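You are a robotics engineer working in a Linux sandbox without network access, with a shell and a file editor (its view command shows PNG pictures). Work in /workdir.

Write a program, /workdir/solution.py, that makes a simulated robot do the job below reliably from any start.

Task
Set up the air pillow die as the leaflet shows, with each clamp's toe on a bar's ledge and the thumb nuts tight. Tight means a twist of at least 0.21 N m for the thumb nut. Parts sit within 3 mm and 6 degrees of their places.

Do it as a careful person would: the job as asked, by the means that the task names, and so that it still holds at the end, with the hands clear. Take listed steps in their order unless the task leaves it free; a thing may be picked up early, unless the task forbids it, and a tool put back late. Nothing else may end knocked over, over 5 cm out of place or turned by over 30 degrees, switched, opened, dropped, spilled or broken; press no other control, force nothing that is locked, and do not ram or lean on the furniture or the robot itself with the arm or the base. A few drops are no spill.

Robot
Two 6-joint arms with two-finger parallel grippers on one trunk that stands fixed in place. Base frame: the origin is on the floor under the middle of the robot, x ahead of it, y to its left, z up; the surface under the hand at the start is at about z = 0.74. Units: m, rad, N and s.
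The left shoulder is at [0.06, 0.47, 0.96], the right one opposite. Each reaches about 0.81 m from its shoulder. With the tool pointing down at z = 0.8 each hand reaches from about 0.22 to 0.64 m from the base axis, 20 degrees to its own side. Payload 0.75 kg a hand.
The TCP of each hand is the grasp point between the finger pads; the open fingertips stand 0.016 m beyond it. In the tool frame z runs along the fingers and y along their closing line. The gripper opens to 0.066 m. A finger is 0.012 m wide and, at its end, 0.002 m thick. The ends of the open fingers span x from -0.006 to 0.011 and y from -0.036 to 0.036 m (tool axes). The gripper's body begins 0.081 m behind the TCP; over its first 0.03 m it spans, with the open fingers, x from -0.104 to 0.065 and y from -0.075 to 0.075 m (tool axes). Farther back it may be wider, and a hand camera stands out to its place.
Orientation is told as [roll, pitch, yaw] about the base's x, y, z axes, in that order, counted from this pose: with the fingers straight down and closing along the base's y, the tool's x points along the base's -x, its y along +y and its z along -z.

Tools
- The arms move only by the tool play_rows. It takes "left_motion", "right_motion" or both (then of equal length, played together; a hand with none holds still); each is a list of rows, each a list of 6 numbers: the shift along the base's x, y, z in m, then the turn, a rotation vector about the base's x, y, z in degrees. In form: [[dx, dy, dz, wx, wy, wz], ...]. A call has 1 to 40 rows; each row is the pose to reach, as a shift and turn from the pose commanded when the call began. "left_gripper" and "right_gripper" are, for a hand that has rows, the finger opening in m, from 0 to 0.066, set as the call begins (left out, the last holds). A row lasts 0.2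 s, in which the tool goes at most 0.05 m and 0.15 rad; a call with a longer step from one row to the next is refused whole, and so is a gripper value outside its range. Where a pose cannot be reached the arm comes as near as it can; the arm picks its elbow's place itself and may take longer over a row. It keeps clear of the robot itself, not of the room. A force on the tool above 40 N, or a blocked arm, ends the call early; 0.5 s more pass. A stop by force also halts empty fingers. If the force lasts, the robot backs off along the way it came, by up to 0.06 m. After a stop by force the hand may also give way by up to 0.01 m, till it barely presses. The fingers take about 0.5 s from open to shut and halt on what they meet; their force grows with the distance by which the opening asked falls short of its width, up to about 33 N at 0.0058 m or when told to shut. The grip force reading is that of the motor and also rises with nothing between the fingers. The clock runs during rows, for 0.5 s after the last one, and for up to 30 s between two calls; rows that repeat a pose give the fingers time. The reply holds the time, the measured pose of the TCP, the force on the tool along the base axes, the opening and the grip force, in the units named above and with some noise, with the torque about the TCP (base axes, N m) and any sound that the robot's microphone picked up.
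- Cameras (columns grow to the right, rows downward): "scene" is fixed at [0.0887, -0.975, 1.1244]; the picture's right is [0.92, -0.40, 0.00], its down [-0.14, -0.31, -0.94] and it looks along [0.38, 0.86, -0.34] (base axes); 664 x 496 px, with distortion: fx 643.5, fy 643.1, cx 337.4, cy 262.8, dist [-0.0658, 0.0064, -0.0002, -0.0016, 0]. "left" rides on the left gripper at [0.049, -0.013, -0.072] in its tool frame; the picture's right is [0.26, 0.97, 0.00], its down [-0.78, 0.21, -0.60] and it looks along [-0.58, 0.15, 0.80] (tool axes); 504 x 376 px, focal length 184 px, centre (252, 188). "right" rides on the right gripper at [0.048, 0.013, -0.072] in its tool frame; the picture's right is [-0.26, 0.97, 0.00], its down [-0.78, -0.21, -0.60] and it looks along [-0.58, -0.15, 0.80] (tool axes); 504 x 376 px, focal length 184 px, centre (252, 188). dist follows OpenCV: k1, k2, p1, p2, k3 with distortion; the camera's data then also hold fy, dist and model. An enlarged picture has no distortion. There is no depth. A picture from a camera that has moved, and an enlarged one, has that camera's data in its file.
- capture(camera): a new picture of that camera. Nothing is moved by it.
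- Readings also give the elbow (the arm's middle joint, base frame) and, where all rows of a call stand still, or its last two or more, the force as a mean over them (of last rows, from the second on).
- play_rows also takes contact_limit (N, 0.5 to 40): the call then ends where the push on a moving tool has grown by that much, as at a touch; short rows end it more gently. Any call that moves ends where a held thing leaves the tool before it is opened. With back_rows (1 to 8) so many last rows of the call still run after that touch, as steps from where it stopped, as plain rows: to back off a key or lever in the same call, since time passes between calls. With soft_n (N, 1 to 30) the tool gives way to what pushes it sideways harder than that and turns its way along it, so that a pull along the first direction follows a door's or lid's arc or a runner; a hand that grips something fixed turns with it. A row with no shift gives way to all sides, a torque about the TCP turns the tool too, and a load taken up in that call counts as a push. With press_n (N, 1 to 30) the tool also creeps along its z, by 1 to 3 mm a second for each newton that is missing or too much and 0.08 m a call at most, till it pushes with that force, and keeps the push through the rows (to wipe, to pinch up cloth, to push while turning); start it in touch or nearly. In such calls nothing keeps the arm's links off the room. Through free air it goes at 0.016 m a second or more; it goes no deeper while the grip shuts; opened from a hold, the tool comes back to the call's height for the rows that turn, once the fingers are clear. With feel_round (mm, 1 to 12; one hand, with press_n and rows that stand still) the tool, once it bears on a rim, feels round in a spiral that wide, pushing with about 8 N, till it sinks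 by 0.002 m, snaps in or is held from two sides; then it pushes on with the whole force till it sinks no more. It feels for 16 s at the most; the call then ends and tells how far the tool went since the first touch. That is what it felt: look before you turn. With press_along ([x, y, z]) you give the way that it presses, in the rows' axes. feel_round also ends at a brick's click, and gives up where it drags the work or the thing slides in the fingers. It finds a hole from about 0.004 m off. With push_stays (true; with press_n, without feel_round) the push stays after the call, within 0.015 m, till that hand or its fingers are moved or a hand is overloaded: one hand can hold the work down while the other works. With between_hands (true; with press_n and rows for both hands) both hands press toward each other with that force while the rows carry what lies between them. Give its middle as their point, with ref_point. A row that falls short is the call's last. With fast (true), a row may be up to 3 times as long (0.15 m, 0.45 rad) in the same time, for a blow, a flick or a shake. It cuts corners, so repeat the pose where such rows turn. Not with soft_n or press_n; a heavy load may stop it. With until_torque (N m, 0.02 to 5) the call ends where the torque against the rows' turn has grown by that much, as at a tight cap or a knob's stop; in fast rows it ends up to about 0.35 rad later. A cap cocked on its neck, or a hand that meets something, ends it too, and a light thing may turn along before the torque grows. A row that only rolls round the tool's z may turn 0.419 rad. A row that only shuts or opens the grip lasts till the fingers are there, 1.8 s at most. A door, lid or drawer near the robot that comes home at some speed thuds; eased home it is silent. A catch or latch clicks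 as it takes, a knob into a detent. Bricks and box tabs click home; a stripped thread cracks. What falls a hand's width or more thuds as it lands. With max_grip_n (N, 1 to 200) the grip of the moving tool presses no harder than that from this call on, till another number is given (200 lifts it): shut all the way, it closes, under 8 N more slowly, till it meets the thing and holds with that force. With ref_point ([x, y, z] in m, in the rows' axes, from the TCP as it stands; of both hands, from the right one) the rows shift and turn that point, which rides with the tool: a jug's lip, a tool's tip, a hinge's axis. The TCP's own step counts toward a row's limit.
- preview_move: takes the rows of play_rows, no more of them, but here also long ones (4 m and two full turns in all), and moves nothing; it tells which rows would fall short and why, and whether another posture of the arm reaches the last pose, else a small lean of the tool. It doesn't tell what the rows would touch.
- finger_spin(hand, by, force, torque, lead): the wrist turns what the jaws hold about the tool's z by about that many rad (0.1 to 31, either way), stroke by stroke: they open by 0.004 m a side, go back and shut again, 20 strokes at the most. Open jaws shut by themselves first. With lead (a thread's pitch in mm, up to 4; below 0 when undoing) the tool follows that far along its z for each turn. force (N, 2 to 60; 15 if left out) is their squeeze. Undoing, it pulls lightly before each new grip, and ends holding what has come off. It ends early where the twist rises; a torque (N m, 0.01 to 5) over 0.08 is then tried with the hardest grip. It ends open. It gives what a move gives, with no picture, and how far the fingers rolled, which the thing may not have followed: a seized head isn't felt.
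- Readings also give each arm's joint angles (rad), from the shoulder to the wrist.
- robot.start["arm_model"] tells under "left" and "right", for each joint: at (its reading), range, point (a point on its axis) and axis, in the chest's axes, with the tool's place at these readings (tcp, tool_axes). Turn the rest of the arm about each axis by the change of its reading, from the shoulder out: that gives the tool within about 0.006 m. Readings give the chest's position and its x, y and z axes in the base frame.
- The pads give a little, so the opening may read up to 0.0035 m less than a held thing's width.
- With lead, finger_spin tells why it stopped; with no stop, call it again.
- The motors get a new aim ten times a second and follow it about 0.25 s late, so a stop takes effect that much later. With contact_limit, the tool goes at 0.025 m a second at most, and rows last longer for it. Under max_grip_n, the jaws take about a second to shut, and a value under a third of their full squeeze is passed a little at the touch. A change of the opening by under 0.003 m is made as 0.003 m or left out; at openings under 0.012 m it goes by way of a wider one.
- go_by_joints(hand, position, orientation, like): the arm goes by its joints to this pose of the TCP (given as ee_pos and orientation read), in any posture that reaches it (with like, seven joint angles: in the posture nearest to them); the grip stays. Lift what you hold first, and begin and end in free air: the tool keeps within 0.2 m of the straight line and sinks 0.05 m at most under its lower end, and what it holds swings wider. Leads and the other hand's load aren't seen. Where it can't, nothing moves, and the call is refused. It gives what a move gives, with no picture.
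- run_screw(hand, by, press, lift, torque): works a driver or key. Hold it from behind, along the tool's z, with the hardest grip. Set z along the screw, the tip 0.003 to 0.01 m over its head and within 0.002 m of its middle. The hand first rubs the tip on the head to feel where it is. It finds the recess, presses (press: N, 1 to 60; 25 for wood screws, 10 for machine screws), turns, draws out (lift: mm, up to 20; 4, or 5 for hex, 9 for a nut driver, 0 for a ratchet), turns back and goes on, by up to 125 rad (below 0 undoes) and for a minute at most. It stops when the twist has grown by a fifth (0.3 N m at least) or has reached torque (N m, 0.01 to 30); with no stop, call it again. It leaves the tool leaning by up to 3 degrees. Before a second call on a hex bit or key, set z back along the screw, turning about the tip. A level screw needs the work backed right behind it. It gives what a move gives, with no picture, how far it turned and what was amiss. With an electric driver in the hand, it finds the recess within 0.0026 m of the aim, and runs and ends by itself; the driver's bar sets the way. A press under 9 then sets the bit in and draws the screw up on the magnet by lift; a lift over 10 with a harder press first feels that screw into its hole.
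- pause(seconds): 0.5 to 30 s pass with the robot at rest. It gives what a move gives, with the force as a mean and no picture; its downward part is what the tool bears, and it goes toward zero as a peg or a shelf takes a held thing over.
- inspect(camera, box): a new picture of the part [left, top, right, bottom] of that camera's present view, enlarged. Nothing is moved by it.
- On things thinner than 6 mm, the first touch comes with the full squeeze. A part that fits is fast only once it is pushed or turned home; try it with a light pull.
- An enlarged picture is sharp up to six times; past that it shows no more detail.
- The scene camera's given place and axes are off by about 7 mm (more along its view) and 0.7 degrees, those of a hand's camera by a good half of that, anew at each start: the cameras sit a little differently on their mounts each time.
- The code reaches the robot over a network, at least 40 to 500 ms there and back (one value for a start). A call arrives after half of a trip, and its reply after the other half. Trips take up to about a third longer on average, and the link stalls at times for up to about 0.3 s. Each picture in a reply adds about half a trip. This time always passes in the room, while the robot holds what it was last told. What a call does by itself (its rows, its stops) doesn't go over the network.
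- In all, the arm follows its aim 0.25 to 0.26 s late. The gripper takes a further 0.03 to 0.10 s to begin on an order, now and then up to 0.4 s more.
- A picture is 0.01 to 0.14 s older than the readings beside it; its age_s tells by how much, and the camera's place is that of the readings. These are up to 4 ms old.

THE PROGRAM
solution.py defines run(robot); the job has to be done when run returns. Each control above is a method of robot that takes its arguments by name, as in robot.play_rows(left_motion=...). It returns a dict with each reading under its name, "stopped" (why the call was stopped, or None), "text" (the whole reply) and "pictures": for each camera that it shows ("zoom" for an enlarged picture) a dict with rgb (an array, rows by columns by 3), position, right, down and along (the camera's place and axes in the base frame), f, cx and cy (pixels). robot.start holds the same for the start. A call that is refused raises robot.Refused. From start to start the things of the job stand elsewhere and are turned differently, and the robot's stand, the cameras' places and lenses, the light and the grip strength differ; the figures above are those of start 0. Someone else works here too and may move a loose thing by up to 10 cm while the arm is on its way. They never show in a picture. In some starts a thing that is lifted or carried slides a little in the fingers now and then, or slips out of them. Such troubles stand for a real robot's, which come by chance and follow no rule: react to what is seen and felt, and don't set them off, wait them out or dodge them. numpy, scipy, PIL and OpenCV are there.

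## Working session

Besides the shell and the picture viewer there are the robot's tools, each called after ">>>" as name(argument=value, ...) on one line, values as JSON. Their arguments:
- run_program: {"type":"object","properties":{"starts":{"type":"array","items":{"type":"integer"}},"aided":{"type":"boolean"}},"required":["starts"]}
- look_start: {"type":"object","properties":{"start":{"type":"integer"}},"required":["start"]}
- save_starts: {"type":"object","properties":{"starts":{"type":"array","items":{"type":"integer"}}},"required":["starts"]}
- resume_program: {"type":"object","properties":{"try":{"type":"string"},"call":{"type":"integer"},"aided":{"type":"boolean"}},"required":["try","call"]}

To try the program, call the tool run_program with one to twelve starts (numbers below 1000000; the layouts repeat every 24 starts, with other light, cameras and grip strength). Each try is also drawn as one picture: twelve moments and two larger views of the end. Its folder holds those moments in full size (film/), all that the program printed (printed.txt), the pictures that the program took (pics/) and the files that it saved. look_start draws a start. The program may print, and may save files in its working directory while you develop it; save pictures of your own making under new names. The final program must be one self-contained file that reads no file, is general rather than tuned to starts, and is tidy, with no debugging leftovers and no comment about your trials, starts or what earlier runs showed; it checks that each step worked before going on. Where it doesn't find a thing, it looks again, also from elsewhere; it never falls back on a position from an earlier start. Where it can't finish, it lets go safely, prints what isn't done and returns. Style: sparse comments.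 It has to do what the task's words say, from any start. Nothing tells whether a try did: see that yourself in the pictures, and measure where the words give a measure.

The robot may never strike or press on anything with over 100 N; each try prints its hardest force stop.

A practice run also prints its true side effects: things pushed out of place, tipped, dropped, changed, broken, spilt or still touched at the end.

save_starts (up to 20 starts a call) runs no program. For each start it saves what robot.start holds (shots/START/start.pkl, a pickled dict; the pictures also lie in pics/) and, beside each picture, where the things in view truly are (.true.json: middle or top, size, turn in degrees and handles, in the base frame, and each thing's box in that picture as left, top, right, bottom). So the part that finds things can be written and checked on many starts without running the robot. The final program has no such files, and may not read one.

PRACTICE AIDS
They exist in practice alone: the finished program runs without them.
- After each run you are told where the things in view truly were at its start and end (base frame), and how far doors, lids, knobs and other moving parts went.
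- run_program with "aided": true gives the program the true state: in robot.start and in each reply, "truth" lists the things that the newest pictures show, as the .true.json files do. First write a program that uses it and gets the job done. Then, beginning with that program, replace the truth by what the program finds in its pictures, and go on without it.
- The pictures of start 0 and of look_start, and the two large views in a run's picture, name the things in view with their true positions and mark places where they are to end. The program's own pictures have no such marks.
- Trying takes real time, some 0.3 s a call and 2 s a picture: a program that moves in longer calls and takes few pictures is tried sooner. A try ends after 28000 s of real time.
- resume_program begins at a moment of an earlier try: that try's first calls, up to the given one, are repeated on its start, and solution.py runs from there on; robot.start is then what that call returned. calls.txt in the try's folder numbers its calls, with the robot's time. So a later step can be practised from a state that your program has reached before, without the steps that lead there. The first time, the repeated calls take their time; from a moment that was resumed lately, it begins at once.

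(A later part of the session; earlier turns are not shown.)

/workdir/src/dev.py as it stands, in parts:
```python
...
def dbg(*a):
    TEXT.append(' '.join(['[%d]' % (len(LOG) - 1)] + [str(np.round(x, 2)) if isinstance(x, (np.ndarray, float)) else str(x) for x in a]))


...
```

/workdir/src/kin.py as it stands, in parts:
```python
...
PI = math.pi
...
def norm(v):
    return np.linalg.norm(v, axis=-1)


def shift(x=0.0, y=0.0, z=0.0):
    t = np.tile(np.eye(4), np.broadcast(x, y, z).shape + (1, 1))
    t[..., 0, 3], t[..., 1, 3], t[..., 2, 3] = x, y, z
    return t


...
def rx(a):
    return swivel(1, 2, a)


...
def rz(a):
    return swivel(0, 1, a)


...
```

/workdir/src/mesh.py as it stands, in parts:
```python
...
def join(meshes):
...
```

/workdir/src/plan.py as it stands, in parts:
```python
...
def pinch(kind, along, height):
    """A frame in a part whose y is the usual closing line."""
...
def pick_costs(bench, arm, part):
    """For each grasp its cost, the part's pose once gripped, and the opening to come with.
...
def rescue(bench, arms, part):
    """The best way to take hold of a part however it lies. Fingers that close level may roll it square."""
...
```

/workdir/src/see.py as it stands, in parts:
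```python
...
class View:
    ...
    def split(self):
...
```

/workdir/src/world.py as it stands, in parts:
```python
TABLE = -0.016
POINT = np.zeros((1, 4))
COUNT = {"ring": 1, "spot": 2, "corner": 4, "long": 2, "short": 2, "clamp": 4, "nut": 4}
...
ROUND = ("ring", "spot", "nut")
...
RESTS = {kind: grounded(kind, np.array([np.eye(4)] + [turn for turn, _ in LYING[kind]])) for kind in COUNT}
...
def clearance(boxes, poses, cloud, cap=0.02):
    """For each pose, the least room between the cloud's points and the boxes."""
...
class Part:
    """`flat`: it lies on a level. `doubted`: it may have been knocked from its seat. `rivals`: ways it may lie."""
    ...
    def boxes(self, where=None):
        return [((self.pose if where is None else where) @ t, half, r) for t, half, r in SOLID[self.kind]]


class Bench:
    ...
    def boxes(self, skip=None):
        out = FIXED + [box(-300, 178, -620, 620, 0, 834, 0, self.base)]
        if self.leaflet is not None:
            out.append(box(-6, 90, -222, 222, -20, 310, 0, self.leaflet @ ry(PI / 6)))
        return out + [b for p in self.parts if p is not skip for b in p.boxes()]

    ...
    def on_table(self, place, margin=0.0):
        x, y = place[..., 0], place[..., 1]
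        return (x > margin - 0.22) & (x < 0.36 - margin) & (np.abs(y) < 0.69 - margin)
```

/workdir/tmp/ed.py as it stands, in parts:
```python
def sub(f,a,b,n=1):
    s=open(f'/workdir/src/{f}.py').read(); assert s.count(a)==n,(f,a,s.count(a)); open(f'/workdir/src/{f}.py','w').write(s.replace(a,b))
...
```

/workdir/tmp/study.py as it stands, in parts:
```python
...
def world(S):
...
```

View /workdir/tmp/b.png

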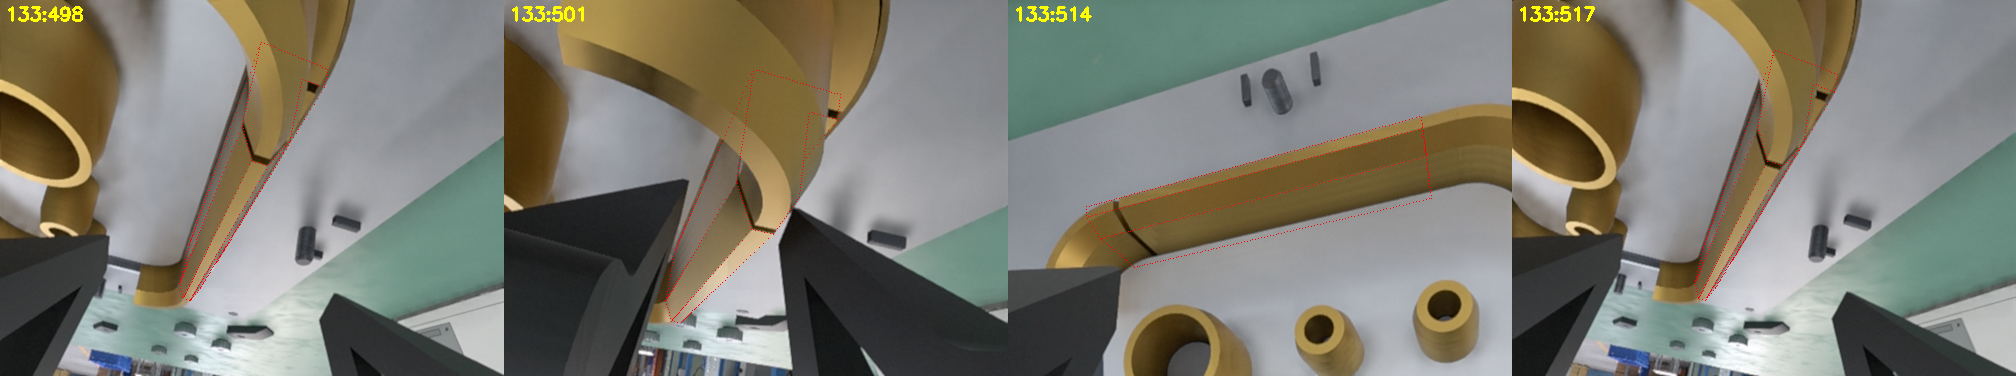

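View /workdir/tmp/a.png

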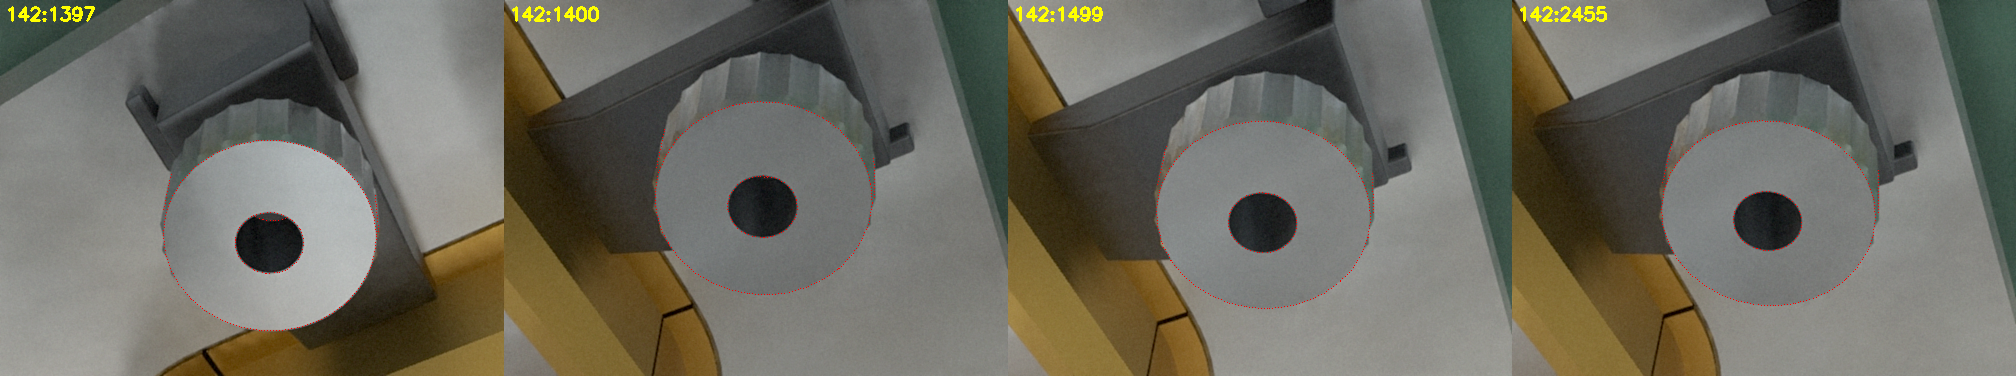

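```bash
cd /workdir; cat > tmp/nutstat.py <<'EOF'
import glob,re,numpy as np
np.set_printoptions(precision=1,suppress=True,linewidth=200)
rows=[]
for f in sorted(glob.glob('runs/02[5-9]*/dbg.txt')+glob.glob('runs/03*/dbg.txt')):
    L=open(f).read().split('\n'); downs=[]; st=None
    for l in L:
        w=l.split()
        if len(w)<2: continue
        nums=lambda s:[float(x) for x in re.findall(r'-?\d+\.?\d*',s)]
        if w[1]=='settle': st=nums(l.split('[')[2])[:3]
        if w[1]=='down' and w[3]=='0.5': downs.append((int(w[2]),st,nums(l.split('[')[2])[:3]))
        if w[1]=='UPSET': downs=[]
        if w[1]=='placed' and downs:
            p=nums(l.split('[')[2])[:3]
            rows.append((f.split('/')[1],w[0],len(downs),downs[-1][0],downs[-1][1],downs[-1][2],float(w[2]),p)); downs=[]
print(len(rows))
ok=[r for r in rows if r[6]>.5]
a=np.array([r[5] for r in ok]); print('ok down lateral',np.percentile(np.hypot(a[:,0],a[:,1]),[50,75,90,97,100]),'z',np.percentile(a[:,2],[0,10,50,75,90,97,100]))
a=np.array([r[7] for r in ok]); print('placed lateral',np.percentile(np.hypot(a[:,0],a[:,1]),[50,75,90,97,100]),'z',np.percentile(a[:,2],[0,10,50,75,90,97,100]))
a=np.array([r[4] for r in ok]); print('settle lateral',np.percentile(np.hypot(a[:,0],a[:,1]),[50,75,90,97,100]),'z',np.percentile(a[:,2],[0,10,50,75,90,97,100]))
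for r in rows:
    if r[6]<=.5 or r[3]>0 or np.hypot(*r[5][:2])>1.7 or r[5][2]>1.4: print(r)
EOF
python tmp/nutstat.py
```

```text
116
ok down lateral [0.5 1.1 1.6 2.7 6.4] z [-2.9 -0.1  0.2  0.7  1.6  4.6 13.2]
placed lateral [0.4 0.5 0.7 0.9 2.3] z [-3.2  4.   4.8  5.1  5.4  5.5  5.8]
settle lateral [0.5 0.7 0.9 1.7 2.3] z [-5.7 -1.8 -0.1  0.6  1.3  2.   2.8]
('025_start27', '[1442]', 2, 0, [-1.32, -0.8, -0.37], [0.29, -0.13, 1.55], 0.81, [-0.43, 0.05, 5.03])
('025_start28', '[587]', 3, 1, [0.4, -0.32, -1.3], [0.03, 0.16, 0.85], 0.82, [0.44, 0.7, 4.91])
('025_start33', '[884]', 2, 0, [0.55, 0.21, 1.78], [1.32, -0.34, 1.91], 0.85, [-0.21, 0.3, 5.34])
('025_start43', '[613]', 2, 0, [-0.14, 0.56, -2.07], [0.12, 1.03, 1.99], 0.72, [-0.17, 0.02, 5.55])
('026_start50', '[805]', 1, 0, [0.18, -0.22, -0.16], [0.9, 0.28, -2.27], 0.09, [-1.54, -1.42, 6.31])
('026_start50', '[869]', 1, 0, [0.1, 0.17, 1.05], [-0.53, 0.35, -2.6], 0.07, [0.43, -0.59, 2.79])
('026_start51', '[936]', 2, 0, [-0.06, 0.3, -0.74], [-0.18, 0.17, -6.24], 0.08, [-1.76, -0.24, 3.99])
('026_start52', '[950]', 2, 0, [-0.19, 0.49, -1.08], [1.37, -1.02, 1.73], 0.07, [0.01, -1.88, 11.8])
('026_start52', '[981]', 4, 1, [0.03, 0.52, 0.44], [0.8, -0.08, 1.39], 0.06, [-1.41, -0.23, 6.91])
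('026_start55', '[939]', 1, 0, [0.3, -0.01, -0.63], [0.59, 0.61, -0.93], 0.26, [-0.32, 0.42, 7.01])
('026_start58', '[1123]', 1, 0, [0.0, 0.25, -0.38], [-0.86, 1.07, -2.41], 0.48, [-0.35, -0.47, -2.66])
('027_start101', '[884]', 3, 1, [0.48, -0.17, 1.68], [-0.54, -0.1, 0.42], 0.71, [0.02, 0.25, 5.31])
('027_start101', '[1341]', 2, 0, [0.52, -0.37, 0.57], [1.3, 2.39, 2.51], 0.94, [-0.59, -0.33, 0.18])
('027_start101', '[1536]', 2, 0, [-0.3, 0.45, 0.8], [0.14, 0.55, 1.63], 0.77, [-0.21, -0.08, 4.85])
('027_start102', '[686]', 2, 0, [0.82, -2.11, 2.81], [1.41, -2.7, 1.4], 0.72, [0.28, 0.02, 3.82])
('027_start102', '[1077]', 2, 0, [0.55, 0.59, 2.28], [0.16, 0.53, 1.65], 0.9, [0.11, 0.08, 5.33])
('027_start111', '[1128]', 2, 0, [-0.68, 0.49, -2.48], [-0.5, 0.6, 1.7], 0.71, [-0.02, 0.01, 4.05])
('032_start125', '[1077]', 7, 3, [0.5, 0.07, 1.17], [2.46, 0.19, 5.19], 0.78, [0.27, 0.24, 0.53])
('032_start126', '[915]', 1, 0, [0.09, 0.95, -1.59], [1.79, -0.43, -0.19], 0.63, [0.17, 0.14, 5.11])
('032_start126', '[2536]', 3, 2, [-1.87, 0.95, -5.68], [0.25, -0.72, 12.35], 0.84, [0.52, 0.7, 0.44])
('032_start126', '[2653]', 6, 2, [0.02, 0.45, 0.23], [3.97, -4.99, 13.19], 0.83, [0.4, 0.79, 0.33])
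('032_start130', '[850]', 1, 0, [-0.35, 0.31, -0.18], [0.33, 1.84, 5.12], 0.74, [0.01, 0.16, 0.95])
('032_start133', '[2293]', 1, 0, [0.11, 0.16, 1.61], [-0.93, 1.49, 0.15], 0.66, [-0.01, 0.27, 4.16])
('032_start140', '[1326]', 1, 0, [0.4, 0.19, -0.04], [-1.41, 2.0, -0.15], 0.69, [-0.14, -0.09, 4.69])
('032_start140', '[1644]', 2, 0, [-0.25, -0.07, 0.85], [0.55, -1.16, 1.66], 0.76, [-0.56, 0.05, 5.12])
('032_start142', '[933]', 2, 0, [-0.45, -0.26, -2.43], [2.22, 1.28, 1.99], 0.11, [-1.23, -0.61, 7.14])
('032_start146', '[1315]', 2, 0, [-0.36, 0.31, -1.69], [0.81, -1.55, 0.25], 0.73, [-0.25, -0.2, 4.65])
('032_start146', '[1444]', 1, 0, [-0.13, 0.29, 0.35], [1.17, 3.58, 0.9], 0.69, [0.15, -0.61, 4.93])
```

```bash
cd /workdir; cat > tmp/idstat.py <<'EOF'
import glob,re,numpy as np
nums=lambda s:[float(x) for x in re.findall(r'-?\d+\.?\d*',s)]
for f in sorted(glob.glob('runs/02[6-9]*/dbg.txt')+glob.glob('runs/03*/dbg.txt')):
    L=open(f).read().split('\n'); out=[]
    for i,l in enumerate(L):
        w=l.split()
        if len(w)>3 and w[1]=='identify' and w[2]!='False':
            worth=float(w[-1]); c=nums(l.split('[')[2].split(']')[0]); kind=w[2].strip("(',")
            if worth<1.34:
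                res='-'
                for m in L[i+1:i+400]:
                    v=m.split()
                    if len(v)>3 and v[1]=='sized' and v[2]==kind:
                        c2=nums(m.split('[')[2].split(']')[0])
                        if np.linalg.norm(np.subtract(c,c2))<25: res=m.split(']')[3].split()[1]; break
                out.append(f"{kind}{w[3][0]}{[round(x) for x in c]} {worth} s{res}")
    if out: print(f.split('/')[1],'; '.join(dict.fromkeys(out))[:600])
EOF
python tmp/idstat.py; cat src/plan.py | sed -n 1,341p | grep -n "^def \|^class \|    def "
```

```text
11:class Grasp:
14:    def __init__(self, tool, width, cost):
18:def pinch(kind, along, height):
27:def upright_grasp(kind, tilt, along=0.0, flip=0.0, lift=0.0):
34:def grasps(kind):
46:def tools_of(chosen):
50:def rate(arm, boxes, tools, opening, load=0.0, least=0.0005):
66:def pick_costs(bench, arm, part):
93:def releases(kind):
108:def sweeps(arm, boxes, seat, tools, least=0.0005):
123:def seat_costs(arm, boxes, kind, seat, tools, least=0.0005):
134:def pushes(seat, side, places, lows, top):
149:def pinches(kind):
164:def landings(kind, tools, openings):
181:def to_go(kind):
186:def holds(kind):
197:def rescue(bench, arms, part):
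230:def best_few(cost, count=6):
234:class Move:
237:    def __init__(self, cost, arm, part, target, seated, grasp=None, source=None, opening=None):
242:class Plan:
245:    def __init__(self, bench, arms, part, seat):
250:    def ends(self):
253:    def sites(self, rest, count):
265:    def stops(self):
280:    def halts(self, rest):
289:    def relay(self, arm, tool):
294:    def lay(self, arm):
305:    def least(self):
309:    def from_table(self, bound=np.inf):
322:    def from_hand(self, arm, may_seat=True):
332:def choose(bench, arms, parts, seat):Traceback (most recent call last):
  File "/workdir/tmp/idstat.py", line 8, in <module>
    worth=float(w[-1]); c=nums(l.split('[')[2].split(']')[0]); kind=w[2].strip("(',")
                               ~~~~~~~~~~~~^^^
IndexError: list index out of range
```

```bash
cd /workdir; sed -i "s/if len(w)>3 and w\[1\]=='identify' and w\[2\]!='False':/if len(w)>3 and w[1]=='identify' and w[2].startswith('('):/" tmp/idstat.py; python tmp/idstat.py; sed -n 1,92p src/plan.py; sed -n 146,229p src/plan.py
```

```text
026_start51 ringT[89, -125, 13] 1.26 s-; longT[-162, 230, 0] 1.25 s-
026_start52 ringT[38, -130, 13] 1.3 s-; spotF[-82, -116, 11] 1.33 s-; shortT[43, 145, 10] 1.21 s-; nutT[63, -137, 6] 1.2 s-
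026_start53 longT[-153, 187, 0] 1.23 s-; nutF[-132, 118, -4] 1.16 s-
026_start55 nutT[190, -60, -9] 1.31 s-; nutT[202, -185, -9] 1.25 s-; longT[-170, 334, 0] 1.31 s-; nutF[-97, 37, 12] 1.17 s-
026_start58 ringF[-95, -216, -11] 1.24 s-; nutF[-29, -145, 9] 1.3 s-
026_start62 nutT[178, -118, -9] 1.28 s-; nutT[-119, -219, -2] 1.2 s-
026_start63 nutF[135, 51, -2] 1.21 s-
026_start64 ringF[14, -206, -12] 1.23 s-; nutF[-21, -251, -4] 1.32 s-
027_start101 spotT[-127, -182, -3] 1.31 s0.82
027_start105 longT[-70, 268, 0] 1.18 s-
027_start111 nutT[160, -260, -9] 1.23 s-
027_start113 longF[-82, -214, -29] 1.25 s-
027_start122 clampF[136, 39, 7] 1.22 s0.44; clampF[-135, 130, 51] 1.25 s-; clampF[134, 32, 12] 1.25 s0.08; clampF[134, 22, 12] 1.27 s-
032_start123 nutT[-52, -396, -9] 1.23 s-
032_start124 nutT[131, -510, -9] 1.3 s-
032_start125 cornerT[-77, 292, 1] 1.16 s-
032_start126 nutF[-76, 45, 13] 1.26 s0.09; nutF[-104, 106, 5] 1.17 s-; nutF[-1, 132, 22] 1.33 s0.76; nutF[1, 131, 22] 1.17 s0.76; nutF[-134, 60, 52] 1.25 s-; nutF[-122, 56, 40] 1.29 s0.2; nutF[-120, 98, 35] 1.24 s-
032_start127 nutT[203, -185, -9] 1.31 s-
032_start129 longT[-70, 268, 0] 1.25 s-
032_start133 cornerT[141, 350, 0] 1.3 s-; longF[58, 0, 10] 1.33 s0.59; longT[62, 7, 15] 1.32 s0.72; longF[58, -2, 11] 1.33 s0.69; longT[63, 7, 15] 1.33 s0.69
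032_start137 nutF[307, -116, -2] 1.16 s-; nutT[72, -391, -9] 1.31 s-
032_start142 nutF[-102, 106, 26] 1.17 s0.07
032_start146 nutT[242, -493, -9] 1.26 s-


LOWEST = {"ring": 0.009, "spot": 0.009, "corner": 0.012, "long": 0.01, "short": 0.01, "clamp": 0.002, "nut": 0.0035}
# How far above its seat a part first meets what guides it.
ENTRY = {"ring": 0.007, "spot": 0.009, "corner": 0.006, "long": 0.032, "short": 0.032, "clamp": 0.016, "nut": 0.0057}
PAD = shift(0.0033, 0, 0.0132)
CIRCLE = np.arange(180) * PI / 90
TILTS = np.radians([0, 10, 18, 25, 31, 36, 40, 43, 46, 48, 49, 50, 51, -10, -18, -25, -31, -36, -40, -43])


class Grasp:
    """A pose of the tool in a part's frame."""

    def __init__(self, tool, width, cost):
        self.tool, self.width, self.cost = tool, width, cost


def pinch(kind, along, height):
    """A frame in a part whose y is the usual closing line."""
    if kind in BARS:
        return shift(0, along, height) @ rz(PI / 2)
    if kind == "corner":
        return shift(-0.03) @ rz(along / 0.03) @ shift(0.03, 0, height) @ rz(PI / 2)
    return shift(along, 0, height)


def upright_grasp(kind, tilt, along=0.0, flip=0.0, lift=0.0):
    height = LOWEST[kind] + lift + 0.0025 * math.cos(tilt) + 0.0049 * abs(math.sin(tilt))
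    offset = (along + 0.009 * (kind == "clamp")) / {"nut": 0.004, "corner": 0.016}.get(kind, 0.025)
    return Grasp(pinch(kind, along, height) @ rz(flip) @ ry(-tilt) @ DOWN @ inv(PAD), WIDTH[kind],
                 2 * tilt ** 2 - 0.3 * min(tilt, 0) + offset ** 2 + 150 * lift)


def grasps(kind):
    along = {"long": (0, 10, -10, 20, -20, 30, -30, 36, -36), "short": (0, 10, -10, 18, -18), "corner": (0, 7, -7, 14, -14),
             "clamp": (-9, -13, -6, -3, 1), "nut": (0, -2)}.get(kind, (0,))
    return [upright_grasp(kind, tilt, a / 1000, flip)
            for tilt in TILTS for a in along for flip in (0, PI)[:1 + (kind not in ROUND)]]


GRASPS = {kind: grasps(kind) for kind in COUNT}
TURNING = [upright_grasp("nut", tilt, along / 1000, 0, lift / 1000)
           for tilt in TILTS for along in (0, -1.5, -3) for lift in (0, 1.5, 3, 4.5)]


def tools_of(chosen):
    return np.array([g.tool for g in chosen])[:, None]


def rate(arm, boxes, tools, opening, load=0.0, least=0.0005):
    """The cost of having the tool at each pose: infinite out of reach or in collision."""
    q = arm.ik(tools)
    slack = arm.slack(q)
    cost = np.full(slack.shape, np.inf)
    good = (slack > 0) & (arm.slack(arm.ik(shift(z=0.05) @ tools, True)) > -0.02)
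    if good.any():
        cloud = np.vstack([finger_points(opening), body_points(arm.side)])
        room = clearance(boxes[2:], tools[good], cloud, 0.005)
        room = np.minimum(room, clearance(boxes[:2], tools[good], cloud + [0, 0, 0, -0.003], 0.005))
        cost[good] = np.where(room > least, 2 * (1 - room / 0.005) ** 2, np.inf) + 0.6 * np.exp(-slack[good] / 0.08)
        bend, strain = q[good][:, 2] - arm.chain.bend, arm.chain.torques(q[good], load)[:, 1] - HEAVY
        cost[good] += 0.25 / (bend ** 2 + 0.04) + 3 * np.maximum(strain + 0.2, 0) ** 2
    return cost + 0.03 * q[..., 5] ** 2 + 0.1 * q[..., 3] ** 2


def pick_costs(bench, arm, part):
    """For each grasp its cost, the part's pose once gripped, and the opening to come with.

    A part whose sides cannot be met squarely is turned by the closing fingers.
    """
    kind, boxes, tools = part.kind, bench.boxes(part), tools_of(GRASPS[part.kind])
    pads, own = shift(*(tools @ PAD)[..., :3, 3].transpose(2, 0, 1)), [g.cost for g in GRASPS[kind]]
    best, sources, openings = np.full(len(tools), np.inf), np.tile(np.eye(4), (len(tools), 1, 1)), np.zeros(len(tools))
    for twist in np.radians([0] if kind in ROUND else [0, 12, 22, 32, 42, 52, 60]):
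        extra = 1.2 * (twist > 0) + 3 * twist ** 2
        if best.min() < extra:
            break
        poses = part.pose @ (rz(CIRCLE[None, ::3]).repeat(len(tools), 0) if kind in ROUND
                             else pads @ rz(np.unique([twist, -twist])) @ inv(pads))
        opening = min(WIDTH[kind] / math.cos(twist) + 0.012 + 0.028 * math.tan(twist), 0.066)
        cost = rate(arm, boxes, poses @ tools, opening, MASS[kind])
        good = np.isfinite(cost)
        cloud = np.vstack([finger_points(opening) + [0, 0, 0, 0.001], body_points(arm.side)])
        clear = clearance(part.boxes(), (poses @ tools)[good], cloud) > 0
        if twist:
            clear &= clearance(boxes[1:], poses[good], part_points(part)) > 0.004
        cost[good] += np.where(clear, extra, np.inf)
        k = np.flatnonzero(cost.min(1) + own < best)
        best[k], sources[k], openings[k] = (cost.min(1) + own)[k], poses[k, cost.argmin(1)[k]], opening
    return best + part.failures, sources, openings


    return np.vstack(poses), np.concatenate(costs)


def pinches(kind):
    """Every closing line that holds a part: its frame, the width there and what it costs."""
    if kind in ROUND:
        heights, tall = ((0.007, 0.0095), 0.014) if kind == "nut" else ((0.011,), 0.026)
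        return [(shift(z=z), WIDTH[kind], 0) for z in heights] + [(shift(z=tall / 2) @ rx(PI / 2), tall, 1)] * (kind != "ring")
    if kind == "clamp":
        return ([(shift(x, 0, z), 0.024, 0) for x in (-0.015, -0.008, 0.002) for z in (0.003, 0.007)]
                + [(shift(x, 0, 0.005) @ rx(PI / 2), 0.01, 0.3) for x in (-0.014, 0.008)]
                + [(shift(-0.01, 0, 0.003) @ rz(PI / 2), 0.048, 1)])
    places = {"long": (0, 0.015, -0.015, 0.03, -0.03), "short": (0, 0.012, -0.012), "corner": (0, 0.01, -0.01)}[kind]
    across = {"long": [], "short": [(shift(z=0.014), 0.0584, 0.5)], "corner": [(shift(-0.0045, 0, 0.015), 0.051, 0.3)]}[kind]
    return across + [(pinch(kind, a, 0.016) @ rx(turn), width, extra + (a / 0.025) ** 2)
                     for a in places for turn, width, extra in ((0, 0.012, 0), (PI / 2, 0.032, 0.5))]


def landings(kind, tools, openings):
    """For each grasp and each of the RESTS: the cost of letting go there, upright or leaning, and the part's pose."""
    rests, leans = RESTS[kind], np.radians(np.arange(-36, 37, 6))[:, None, None]
    line = (rests @ tools[:, None])[..., :3, 1]
    line = rz(np.arctan2(line[..., 1], line[..., 0]))
    poses = grounded(kind, line @ rx(leans) @ inv(line) @ rests)
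    height = apply(poses, MESH[kind].centre)[..., 2]
    steady = np.array([(k == 0) | (height[6 + 2 * k] > height[6 + 2 * k - np.sign(k)]) for k in range(-3, 4)])
    poses, leans = poses[3:10], leans[3:10]
    up, body = (poses @ tools[:, None])[..., 2, :], body_points(1)
    tips = (up[..., :3] @ finger_points(0)[:, :3].T).min(-1) + up[..., 3] - np.abs(up[..., 1]) * openings[:, None] / 2
    room = np.minimum(tips, (up[..., :3] @ body[:, :3].T - body[:, 3]).min(-1) + up[..., 3])
    cost = 1.2 * np.arccos(np.clip(-up[..., 2], -1, 1)) ** 2 + 20 * leans ** 2 + np.maximum(1 - room / 0.003, 0) ** 2
    cost = np.where(steady & (room > 0.0003) & (np.abs(up[..., 1]) < 0.35), cost, np.inf)
    return cost.min(0), np.take_along_axis(poses, cost.argmin(0)[None, ..., None, None], 0)[0]


def to_go(kind):
    return 6 * np.array([0] + [steps for _, steps in LYING[kind]])


@functools.cache
def holds(kind):
    """Grasps from all sides for a fallen part, and for each the cost of standing the part up from there."""
    angles = np.radians([a + b for a in range(0, 360, 90) for b in (0, 18, 36, 42, 48, 54, 72)])
    found = [Grasp(frame @ rz(flip) @ ry(a) @ DOWN @ shift(z=depth) @ inv(PAD), width, cost + 150 * (0.0045 - depth))
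             for frame, width, cost in pinches(kind) for flip in (0, PI) for a in angles for depth in (-0.001, 0.0015, 0.0045)]
    boxes = Part(kind, np.eye(4)).boxes()
    found = [g for g in found if clearance(boxes, g.tool, finger_points(g.width + 0.004) * [1, 1, 1, 0]) > -0.0005]
    costs = landings(kind, tools_of(found)[:, 0], np.array([g.width + 0.008 for g in found]))[0]
    return found, costs


def rescue(bench, arms, part):
    """The best way to take hold of a part however it lies. Fingers that close level may roll it square."""
    (options, costs), boxes = holds(part.kind), bench.boxes(part)
    spins = CIRCLE[::5] if part.kind in ROUND else [0]
    turn, level, which = (a.ravel() for a in np.meshgrid(spins, (0, 1), range(len(options))))
    sources, tools = part.pose @ rz(turn), tools_of(options)[which, 0]
    pads = sources @ tools @ PAD
    slope = np.arcsin(pads[:, 2, 1].clip(-1, 1))
    pivots = shift(*pads[:, :3, 3].T) @ rz(np.arctan2(-pads[:, 0, 1], pads[:, 1, 1]))
    sources = pivots @ rx(-slope * level) @ inv(pivots) @ sources
    poses, widths = sources @ tools, np.array([g.width for g in options])[which]
    base = ((costs + to_go(part.kind)).min(1) + [g.cost for g in options])[which] + 0.1 * level
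    base += 1.2 * np.arccos(-poses[:, 2, 2].clip(-1, 1)) ** 2 + (3 + 6 * level) * slope ** 2
    base += min(part.failures, 4) * np.random.default_rng(part.failures).random(len(base))
    order = np.argsort(base)
    order = order[(np.abs(slope[order]) < 0.9) & (poses[order, 2, 2] < 0.1)]
    descent, best = shift(z=np.array([[0], [6], [12], [20], [30], [45], [60]]) / 1000), Move(50, None, part, None, False)
    for batch in np.array_split(order, len(order) // 200 + 1):
        for width, room in itertools.product(np.unique(widths[batch]), (0.02, 0.012, 0.007)):
            ks, opening = batch[(widths[batch] == width) & (base[batch] < best.cost)], min(width + room, 0.066)
            if len(ks):
                cloud = np.vstack([finger_points(opening), body_points(1)])
                gap = np.minimum(clearance(part.boxes(), descent @ poses[ks], cloud, 0.004).min(0),
                                 clearance(boxes[:2], poses[ks], cloud, 0.003) + 0.001)
                extra = np.where(gap > 0.0012, 2 * (1 - gap / 0.004) ** 2, np.inf) + 0.01 / room
                for arm in arms:
                    cost = base[ks] + extra + rate(arm, boxes, poses[ks], opening, MASS[part.kind])
                    if cost.min() < best.cost:
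                        k = ks[cost.argmin()]
                        best = Move(cost.min(), arm, part, None, False, options[which[k]], sources[k], opening)
    return best if best.arm else None
```

```bash
cd /workdir; cat tmp/get.py; sed -n 1,30p tmp/study.py; tail -12 runs/032_start129/dbg.txt | cut -c1-200; grep -n "corner" runs/032_start129/dbg.txt | grep -i "identify\|sized\|MOVE" | cut -c1-200 | tail -12; sed -n 230,341p src/plan.py
```

```text
"""state(run, call) -> module, job (cached)"""
import sys,io,os,pickle,contextlib,importlib.util
sys.path.insert(0,'/workdir/tmp')
from fake import *
def state(run,call,path='/workdir/solution.py'):
    f=f'/workdir/tmp/st_{run}_{call}.pkl'
    if not os.path.exists(f):
        made=[]
        def hook(m):
            init=m.Workplace.__init__
            def wrapped(self,*a,**k): made.append(self); init(self,*a,**k)
            m.Workplace.__init__=wrapped
        with contextlib.redirect_stdout(io.StringIO()): m=replay(run,upto=call,hook=hook)
        sys.modules['sol']=m; w=made[0]
        class P(pickle.Pickler):
            def persistent_id(self,o):
                if type(o).__name__=='Logged': return 'robot'
                if type(o).__name__=='Mesh': return next(k for k,v in m.MESH.items() if v is o)
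        with open(f,'wb') as h: P(h).dump(w)
    spec=importlib.util.spec_from_file_location('sol',path); m=importlib.util.module_from_spec(spec); spec.loader.exec_module(m); sys.modules['sol']=m
    class U(pickle.Unpickler):
        def persistent_load(self,i): return None if i=='robot' else m.MESH[i]
    w=U(open(f,'rb')).load()
    for p in w.bench.parts:
        if p.seat is not None: p.seat=next(s for s in m.SEATS[p.kind] if np.allclose(s,p.seat))
    np.set_printoptions(precision=2,suppress=True,linewidth=200)
    return m,w
exec(open('/workdir/tmp/lib.py').read())
import os
class R: pass
NAME={'corner electrode':('corner',45,-.0003),'long bar electrode':('long',90,.003),'short bar electrode':('short',90,.003),'toe clamp':('clamp',90,-.01),'valve ring electrode':('ring',0,0),'spot electrode':('spot',0,0),'thumb nut':('nut',0,0)}
PL=[(.47,-.05),(.42,.1),(.52,0),(.52,-.05),(.42,-.1),(.52,.05),(.52,.1),(.47,-.05),(.47,.05),(.57,.05),(.47,0),(.42,.1),(.52,-.05),(.52,0),(.47,-.1),(.47,0),(.47,.05),(.57,-.05),(.42,-.1),(.42,.05),(.52,0),(.47,-.05),(.52,-.05),(.42,-.1)]
def on_ray(base,leaf): return leaf[0,3],leaf[1,3],TABLE
def world(S):
    r=R(); r.start=pickle.load(open(f'/workdir/shots/{S}/start.pkl','rb'))
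    f=f'/workdir/tmp/bench{S}.pkl'
    if not os.path.exists(f):
        w=Workplace(r); pickle.dump((w.bench.base,w.bench.leaflet),open(f,'wb'))
    base,leaf=pickle.load(open(f,'rb'))
    X,Y=PL[S]
    bench=Bench(shift(-X,-Y,TABLE-.74)); bench.leaflet=shift(*on_ray(base,leaf))@rz(heading(leaf))
    arms=[Arm(r,h,bench.base) for h in('left','right')]
    for t in json.load(open(f'/workdir/shots/{S}/pics/000_scene.true.json'))['things']:
        k,a,o=NAME[t['name']]
        bench.parts.append(Part(k,shift(t['centre'][0]-X,t['centre'][1]-Y,TABLE)@rz(math.radians(t['yaw']+a))@shift(-o)))
    rng=np.random.default_rng(S)
    while sum(p.kind=='nut' for p in bench.parts)<4:
        p=Part('nut',shift(rng.uniform(-.18,.2),rng.uniform(-.48,-.2),TABLE))
        if clearance(bench.boxes()[1:],p.pose,part_points(p),.05)>.04 and norm((p.centre-arms[1].shoulder)[:2])<.7: bench.parts.append(p)
    return bench,arms,X,Y
if __name__=='__main__':
  for S in map(int,sys.argv[1:]):
    bench,arms,X,Y=world(S); relays=0; out=[]; t0=time.time()
    for kind in COUNT:
        for i,seat in enumerate(SEATS[kind]):
            txt=f'{kind}{i}'; worst=0
            for n in range(4):
[293]   seen 0.75 277 0.85 [-0.1  -0.23 -0.19  0.03 -0.58  0.18]
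[294]    settle 0 [-0.31  0.68  0.38  2.02 -0.92  2.04]
[295]   closed 12.2 12.0
[297]   inhand 0.74 0.75 206 [ 0.34  0.03  0.23 -3.43  7.31 28.95] [ 0.31  0.04  0.34 -4.31  7.55 28.17] 12.2
[297]  PUT True 0.6 [0. 0. 0. 0. 0. 0.]
[300]   inhand 0.74 0.73 200 [-0.1  -0.    0.02  1.03  3.03 -2.48] [-0.1  -0.01  0.01  1.08  2.96 -2.67] 12.2
[305]    settle 4 [-0.25  0.79 -0.61  4.67  0.65 -1.44]
[306]   down 0 6.0 [ 0.03 -0.17  0.48 -2.91 -4.3  -0.28]
[306]   along 0.07
[311]   placed 0.82 0.83 270 [-0.32  0.42  0.29 -1.59 -1.92 -7.39] [-0.33  0.42  0.34 -2.07 -1.75 -7.71] 0.81
[311] MOVE corner None None [-51.21 -81.21  -6.  ] 563.1
[312] END 568.3 422.3
36:[47] identify ('corner', True) [219.43 319.97   0.74] [0.01 0.   1.  ] 31.87 1.44
42:[54] identify ('corner', True) [ 24.87 417.5   -0.25] [-0.01 -0.    1.  ] -132.18 1.61
44:[57] identify ('corner', True) [162.13 464.37  -0.5 ] [ 0.01 -0.    1.  ] 91.9 1.57
106:[168] MOVE corner ('left', True, np.float64(1.1), 25, 0.012, 0) [ 54.25 305.72  -0.32] [51.21 81.21 -6.  ] 306.0
122:[193] MOVE corner ('left', False, np.float64(4.0), 0, 0.012, 0) [ 24.87 417.5   -0.25] [ 51.21 -81.21  -6.  ] 347.2
132:[209] MOVE corner ('right', True, np.float64(2.2), 40, 0.012, 0) [-172.   48.    0.] [ 51.21 -81.21  -6.  ] 378.4
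146:[232] MOVE corner ('left', True, np.float64(1.6), 31, 0.012, 0) [162.13 464.37  -0.5 ] [-51.21  81.21  -6.  ] 416.1
150:[240] identify ('corner', True) [255.51 437.41  -0.21] [ 0. -0.  1.] 91.65 1.51
160:[258] sized corner True [255.95 437.94  -0.92] [ 0. -0.  1.] 0 0.77 [(173, 1, [0.0, -0.0, 1.0]), (157, 0, [0.0, -0.0, 1.0]), (66, 1, [0.0, -0.0, 1.0]), (37, 1, [0.0, -0.0, 1.0])]
162:[267] MOVE corner ('left', False, np.float64(5.8), 51, 0.012, 0) [219.43 319.97   0.74] [-51.21  81.21  -6.  ] 486.6
176:[288] MOVE corner ('left', True, np.float64(0.7), 0, 0.012, 0) [-172.  240.    0.] [-51.21  81.21  -6.  ] 529.3
189:[311] MOVE corner None None [-51.21 -81.21  -6.  ] 563.1
def best_few(cost, count=6):
    return [k for k in np.argsort(cost)[:count] if np.isfinite(cost[k])]


class Move:
    """One carry; `seated` tells whether it ends at the seat or on the table. A fallen part's has no target yet."""

    def __init__(self, cost, arm, part, target, seated, grasp=None, source=None, opening=None):
        self.cost, self.arm, self.part, self.target, self.seated = cost, arm, part, target, seated
        self.grasp, self.source, self.opening = grasp, source, opening


class Plan:
    """The ways of bringing a part to a seat: at once, or by setting it down to take it afresh."""

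    def __init__(self, bench, arms, part, seat):
        self.bench, self.arms, self.part, self.seat = bench, arms, part, seat
        self.boxes, self.options = bench.boxes(part), GRASPS[part.kind]

    def ends(self):
        return {arm: seat_costs(arm, self.boxes, self.part.kind, self.seat, tools_of(self.options)) for arm in self.arms}

    def sites(self, rest, count):
        """Free poses on the table for a way of resting, by place and heading, and the cost of their tightness."""
        cloud = part_points(self.part)
        cells = np.array([(x, y, TABLE) for x in np.arange(-0.172, 0.13, 0.043) for y in np.arange(-0.4, 0.41, 0.016)])
        cells = cells[clearance(self.boxes[1:], shift(*cells.T), POINT + [0, 0, 0.008, 0], 0.04) > 0.03]
        cells = cells[np.argsort(norm(cells - [-0.17, 0, 0]))[:count]]
        poses = shift(*cells.T)[:, None] @ rz(CIRCLE[::10]) @ rest
        room = clearance(self.boxes[1:], poses, cloud, 0.025)
        good = (room > 0.008) & self.bench.on_table(apply(poses, cloud[:, :3]), 0.012).all(-1)
        return poses, np.where(good, 1.2 + 20 * (0.025 - room), np.inf)

    def stops(self):
        """Free upright poses on the table, each with the cost of going on from there."""
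        kind = self.part.kind
        poses, tight = self.sites(RESTS[kind][0], 44)
        good, onward = np.isfinite(tight), np.full(tight.shape, 50.0)
        for arm in self.arms:
            cost = self.ends[arm][0] + [g.cost for g in self.options]
            takes = [rate(arm, self.boxes, poses[good] @ self.options[k].tool, WIDTH[kind] + 0.016, MASS[kind])
                     for k in [0] + best_few(cost)]
            for take, k in zip(takes[1:], best_few(cost)):
                onward[good] = np.minimum(onward[good], cost[k] + np.minimum(take, take.min(initial=50) + 2.5 + takes[0]))
        if kind in ROUND:
            onward = onward.min(1, keepdims=True)
        return poses[good], (onward + tight)[good]

    def halts(self, rest):
        """The same for another of the RESTS."""
        kind = self.part.kind
        (poses, tight), (options, costs) = self.sites(RESTS[kind][rest], 30), holds(kind)
        good, cost = np.isfinite(tight), costs[:, rest] + (costs + to_go(kind)).min(1) + [g.cost for g in options]
        onward = [cost[k] + rate(arm, self.boxes, poses[good] @ options[k].tool, options[k].width + 0.012)
                  for arm in self.arms for k in best_few(cost)]
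        return poses[good], np.minimum(np.min(onward, 0) - cost.min(), 8) + tight[good]

    def relay(self, arm, tool):
        poses, onward = self.stops
        cost = rate(arm, self.boxes, poses @ tool, WIDTH[self.part.kind] + 0.012, MASS[self.part.kind]) + onward
        return [Move(cost[k], arm, self.part, poses[k], False) for k in best_few(cost, 1)]

    def lay(self, arm):
        """Set down a part that is held anyhow, as near to upright as can be."""
        kind, opening = self.part.kind, min(arm.opening + 0.01, 0.066)
        (costs,), (turns,) = landings(kind, arm.grasp[None], np.array([opening]))
        for rest in best_few(costs + to_go(kind)):
            poses, onward = self.halts(rest) if rest else self.stops
            poses = poses @ inv(RESTS[kind][rest]) @ turns[rest]
            cost = rate(arm, self.boxes, poses @ arm.grasp, opening, MASS[kind]) + onward
            for k in best_few(cost, 1):
                return Move(cost[k], arm, self.part, poses[k], False)

    def least(self):
        """No way round by the table costs less than this."""
        return 1.2 + min((cost + [g.cost for g in self.options]).min() for cost, _ in self.ends.values())

    def from_table(self, bound=np.inf):
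        picks, moves = {arm: pick_costs(self.bench, arm, self.part) for arm in self.arms}, []
        for arm, (cost, sources, openings) in picks.items():
            total, targets = cost + self.ends[arm][0], self.ends[arm][1]
            moves += [Move(total[k], arm, self.part, targets[k], True, self.options[k], sources[k], openings[k])
                      for k in best_few(total, 1)]
        for arm, (cost, sources, openings) in picks.items():
            for k in best_few(cost):
                if cost[k] + self.least() + 0.2 < min([bound] + [m.cost for m in moves]):
                    moves += [Move(m.cost + cost[k], arm, self.part, m.target, False, self.options[k], sources[k], openings[k])
                              for m in self.relay(arm, self.options[k].tool)]
        return min((m for m in moves if m.cost < min(bound, 50)), key=lambda m: m.cost, default=None)

    def from_hand(self, arm, may_seat=True):
        if not self.part.flat:
            return self.lay(arm)
        cost, targets = seat_costs(arm, self.boxes, self.part.kind, self.seat, arm.grasp[None, None], -0.001)
        moves = [Move(cost[0], arm, self.part, targets[0], True)] if may_seat and np.isfinite(cost[0]) else []
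        if not moves or cost[0] > self.least():
            moves += self.relay(arm, arm.grasp)
        return min(moves, key=lambda m: m.cost) if moves else self.lay(arm)


def choose(bench, arms, parts, seat):
    """The cheapest first move over all the parts that could fill a seat."""
    best, shared = None, None
    for part in sorted(parts, key=lambda p: norm(p.centre - seat[:3, 3])):
        plan = Plan(bench, arms, part, seat)
        if shared and bench.level(part.centre) == TABLE:
            plan.ends = shared
        best = plan.from_table(best.cost if best else np.inf) or best
        shared = plan.ends if bench.level(part.centre) == TABLE else shared
    return best
```

```bash
cd /workdir; cat > tmp/far.py <<'EOF'
exec(open('/workdir/tmp/study.py').read().split("if __name__")[0])
bench,arms,X,Y=world(9)
arm=arms[0]
bench.parts=[]
for kind in COUNT:
    out=[]
    for yaw in ([0] if kind in ROUND else [0,45,90,135,180]):
        res=[]
        for f in ('choose','rescue'):
            lo,hi=0.68,0.82
            for _ in range(5):
                d=(lo+hi)/2
                c=arm.shoulder*[1,1,0]+[d,-.02,TABLE]
                p=Part(kind,shift(*c)@rz(math.radians(yaw))@RESTS[kind][0]); bench.parts=[p]
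                ok=np.isfinite(pick_costs(bench,arm,p)[0]).any() if f=='choose' else rescue(bench,[arm],p)
                lo,hi=(d,hi) if ok else (lo,d)
            res.append(round(lo*1000))
        out.append((yaw,res))
    print(kind,out,flush=True)
EOF
time python tmp/far.py
```

```text
ring [(0, [737, 737])]
spot [(0, [737, 737])]
corner [(0, [732, 741]), (45, [750, 732]), (90, [754, 741]), (135, [746, 684]), (180, [732, 732])]
long [(0, [715, 680]), (45, [768, 706]), (90, [776, 768]), (135, [763, 689]), (180, [706, 680])]
short [(0, [719, 741]), (45, [754, 698]), (90, [759, 750]), (135, [750, 684]), (180, [711, 732])]
clamp [(0, [737, 737]), (45, [737, 680]), (90, [711, 680]), (135, [741, 689]), (180, [746, 746])]
nut [(0, [737, 737])]
real	1m7.552s
user	1m5.983s
sys	0m1.236s
```

```bash
cd /workdir; cat > tmp/far2.py <<'EOF'
exec(open('/workdir/tmp/study.py').read().split("if __name__")[0])
rng=np.random.default_rng(0); tot=[]; 
lim={'ring':.737,'spot':.737,'corner':.742,'long':.745,'short':.74,'clamp':.735,'nut':.737}
for S in range(24):
    bench,arms,X,Y=world(S); ds=[]
    for p in bench.parts:
        d=lambda c:min(norm((c-a.shoulder)[:2]) for a in arms)
        bad=n=0
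        for k in range(200):
            a=rng.uniform(0,2*PI); r=rng.uniform(.03,.1); c=p.centre+[r*math.cos(a),r*math.sin(a),0]
            if not bench.on_table(c,.04) or clearance(bench.boxes(p)[1:],shift(*c[:2],0),POINT,.05)<p.mesh.radius+.005: continue
            n+=1; bad+=d(c)>lim[p.kind]
        ds.append((d(p.centre),bad/max(n,1),p.kind))
    tot+= [x[1] for x in ds]
    print(S,[(k,round(a*1000),round(b,2)) for a,b,k in sorted(ds)[::-1][:3]],round(np.mean([x[1] for x in ds]),3))
print(np.mean(tot))
EOF
python tmp/far2.py; grep -c "gone" runs/032*/dbg.txt
```

```text
0 [('corner', 725, np.float64(0.36)), ('clamp', 597, np.float64(0.0)), ('long', 584, 0.0)] 0.019
1 [('corner', 622, np.float64(0.0)), ('corner', 597, np.float64(0.0)), ('nut', 580, np.float64(0.0))] 0.0
2 [('clamp', 652, np.float64(0.02)), ('corner', 650, np.float64(0.0)), ('corner', 632, np.float64(0.0))] 0.001
3 [('clamp', 696, np.float64(0.28)), ('corner', 688, np.float64(0.04)), ('corner', 679, np.float64(0.07))] 0.021
4 [('corner', 712, np.float64(0.0)), ('corner', 688, np.float64(0.11)), ('ring', 597, np.float64(0.0))] 0.006
5 [('corner', 732, np.float64(0.85)), ('corner', 698, np.float64(0.0)), ('nut', 691, np.float64(0.27))] 0.072
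6 [('nut', 670, np.float64(0.1)), ('corner', 667, np.float64(0.09)), ('corner', 657, np.float64(0.03))] 0.015
7 [('spot', 694, np.float64(0.0)), ('short', 692, np.float64(0.14)), ('nut', 657, np.float64(0.0))] 0.007
8 [('nut', 582, np.float64(0.0)), ('nut', 580, np.float64(0.0)), ('corner', 574, np.float64(0.0))] 0.0
9 [('corner', 736, np.float64(0.29)), ('long', 704, 0.0), ('ring', 704, np.float64(0.33))] 0.037
10 [('corner', 703, np.float64(0.32)), ('corner', 655, np.float64(0.0)), ('short', 618, np.float64(0.0))] 0.017
11 [('short', 676, np.float64(0.0)), ('clamp', 585, np.float64(0.0)), ('spot', 575, np.float64(0.0))] 0.0
12 [('clamp', 715, np.float64(0.48)), ('corner', 715, np.float64(0.31)), ('nut', 646, np.float64(0.01))] 0.042
13 [('corner', 680, np.float64(0.0)), ('spot', 666, np.float64(0.12)), ('clamp', 661, np.float64(0.01))] 0.007
14 [('corner', 692, np.float64(0.04)), ('clamp', 673, np.float64(0.02)), ('corner', 597, np.float64(0.0))] 0.004
15 [('clamp', 691, np.float64(0.29)), ('corner', 663, np.float64(0.03)), ('corner', 659, np.float64(0.02))] 0.018
16 [('corner', 721, np.float64(0.0)), ('clamp', 713, np.float64(0.49)), ('corner', 702, np.float64(0.15))] 0.039
17 [('nut', 700, np.float64(0.26)), ('corner', 689, np.float64(0.23)), ('nut', 681, np.float64(0.16))] 0.034
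18 [('clamp', 602, np.float64(0.0)), ('short', 577, np.float64(0.0)), ('nut', 550, np.float64(0.0))] 0.0
19 [('clamp', 662, np.float64(0.0)), ('clamp', 612, np.float64(0.0)), ('corner', 572, np.float64(0.0))] 0.0
20 [('short', 692, np.float64(0.05)), ('clamp', 643, np.float64(0.0)), ('clamp', 629, np.float64(0.0))] 0.003
21 [('short', 649, np.float64(0.0)), ('corner', 633, np.float64(0.0)), ('nut', 607, np.float64(0.0))] 0.0
22 [('corner', 644, np.float64(0.0)), ('long', 634, 0.0), ('nut', 602, np.float64(0.0))] 0.0
23 [('corner', 711, np.float64(0.0)), ('spot', 641, np.float64(0.0)), ('clamp', 634, np.float64(0.0))] 0.0
0.014272335226648412
runs/032_start123/dbg.txt:2
runs/032_start124/dbg.txt:0
runs/032_start125/dbg.txt:1
runs/032_start126/dbg.txt:2
runs/032_start127/dbg.txt:1
runs/032_start129/dbg.txt:2
runs/032_start130/dbg.txt:1
runs/032_start133/dbg.txt:2
runs/032_start137/dbg.txt:1
runs/032_start140/dbg.txt:0
runs/032_start142/dbg.txt:2
runs/032_start146/dbg.txt:1
```

```bash
cd /workdir; cp -r src old/src_pre033; cat > tmp/edit1.py <<'EOF'
from ed import *
sub('plan','''    return across + [(pinch(kind, a, 0.016) @ rx(turn), width, extra + (a / 0.025) ** 2)
                     for a in places for turn, width, extra in ((0, 0.012, 0), (PI / 2, 0.032, 0.5))]
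''','''    ends = {"long": (), "short": (0.024, -0.024), "corner": (0.019, -0.019)}[kind]
    return (across + [(pinch(kind, a, 0.021), 0.012, 3) for a in ends]
            + [(pinch(kind, a, 0.016) @ rx(turn), width, extra + (a / 0.025) ** 2)
               for a in places for turn, width, extra in ((0, 0.012, 0), (PI / 2, 0.032, 0.5))])
''')
sub('plan','for b in (0, 18, 36, 42, 48, 54, 72)]','for b in (0, 18, 30, 36, 42, 48, 54, 60, 72)]')
EOF
cat tmp/ed.py; cd tmp; python edit1.py; cd ..; sed -i 's/for kind in COUNT:/for kind in ("corner","short"):/; s/\[0,45,90,135,180\]/[0,30,60,90,120,150]/' tmp/far.py; time python tmp/far.py
```

```text
def sub(f,a,b,n=1):
    s=open(f'/workdir/src/{f}.py').read(); assert s.count(a)==n,(f,a,s.count(a)); open(f'/workdir/src/{f}.py','w').write(s.replace(a,b))
def cut(f,a,b,new):
    s=open(f'/workdir/src/{f}.py').read(); assert s.count(a)==1,(a,s.count(a)); i=s.index(a); j=s.index(b,i+1) if b else len(s)
    open(f'/workdir/src/{f}.py','w').write(s[:i]+new+s[j:])
corner [(0, [732, 741]), (30, [750, 746]), (60, [754, 759]), (90, [754, 741]), (120, [750, 698]), (150, [741, 715])]
short [(0, [719, 741]), (30, [750, 715]), (60, [754, 741]), (90, [759, 763]), (120, [754, 732]), (150, [746, 715])]
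real	0m35.996s
user	0m33.860s
sys	0m0.766s
```

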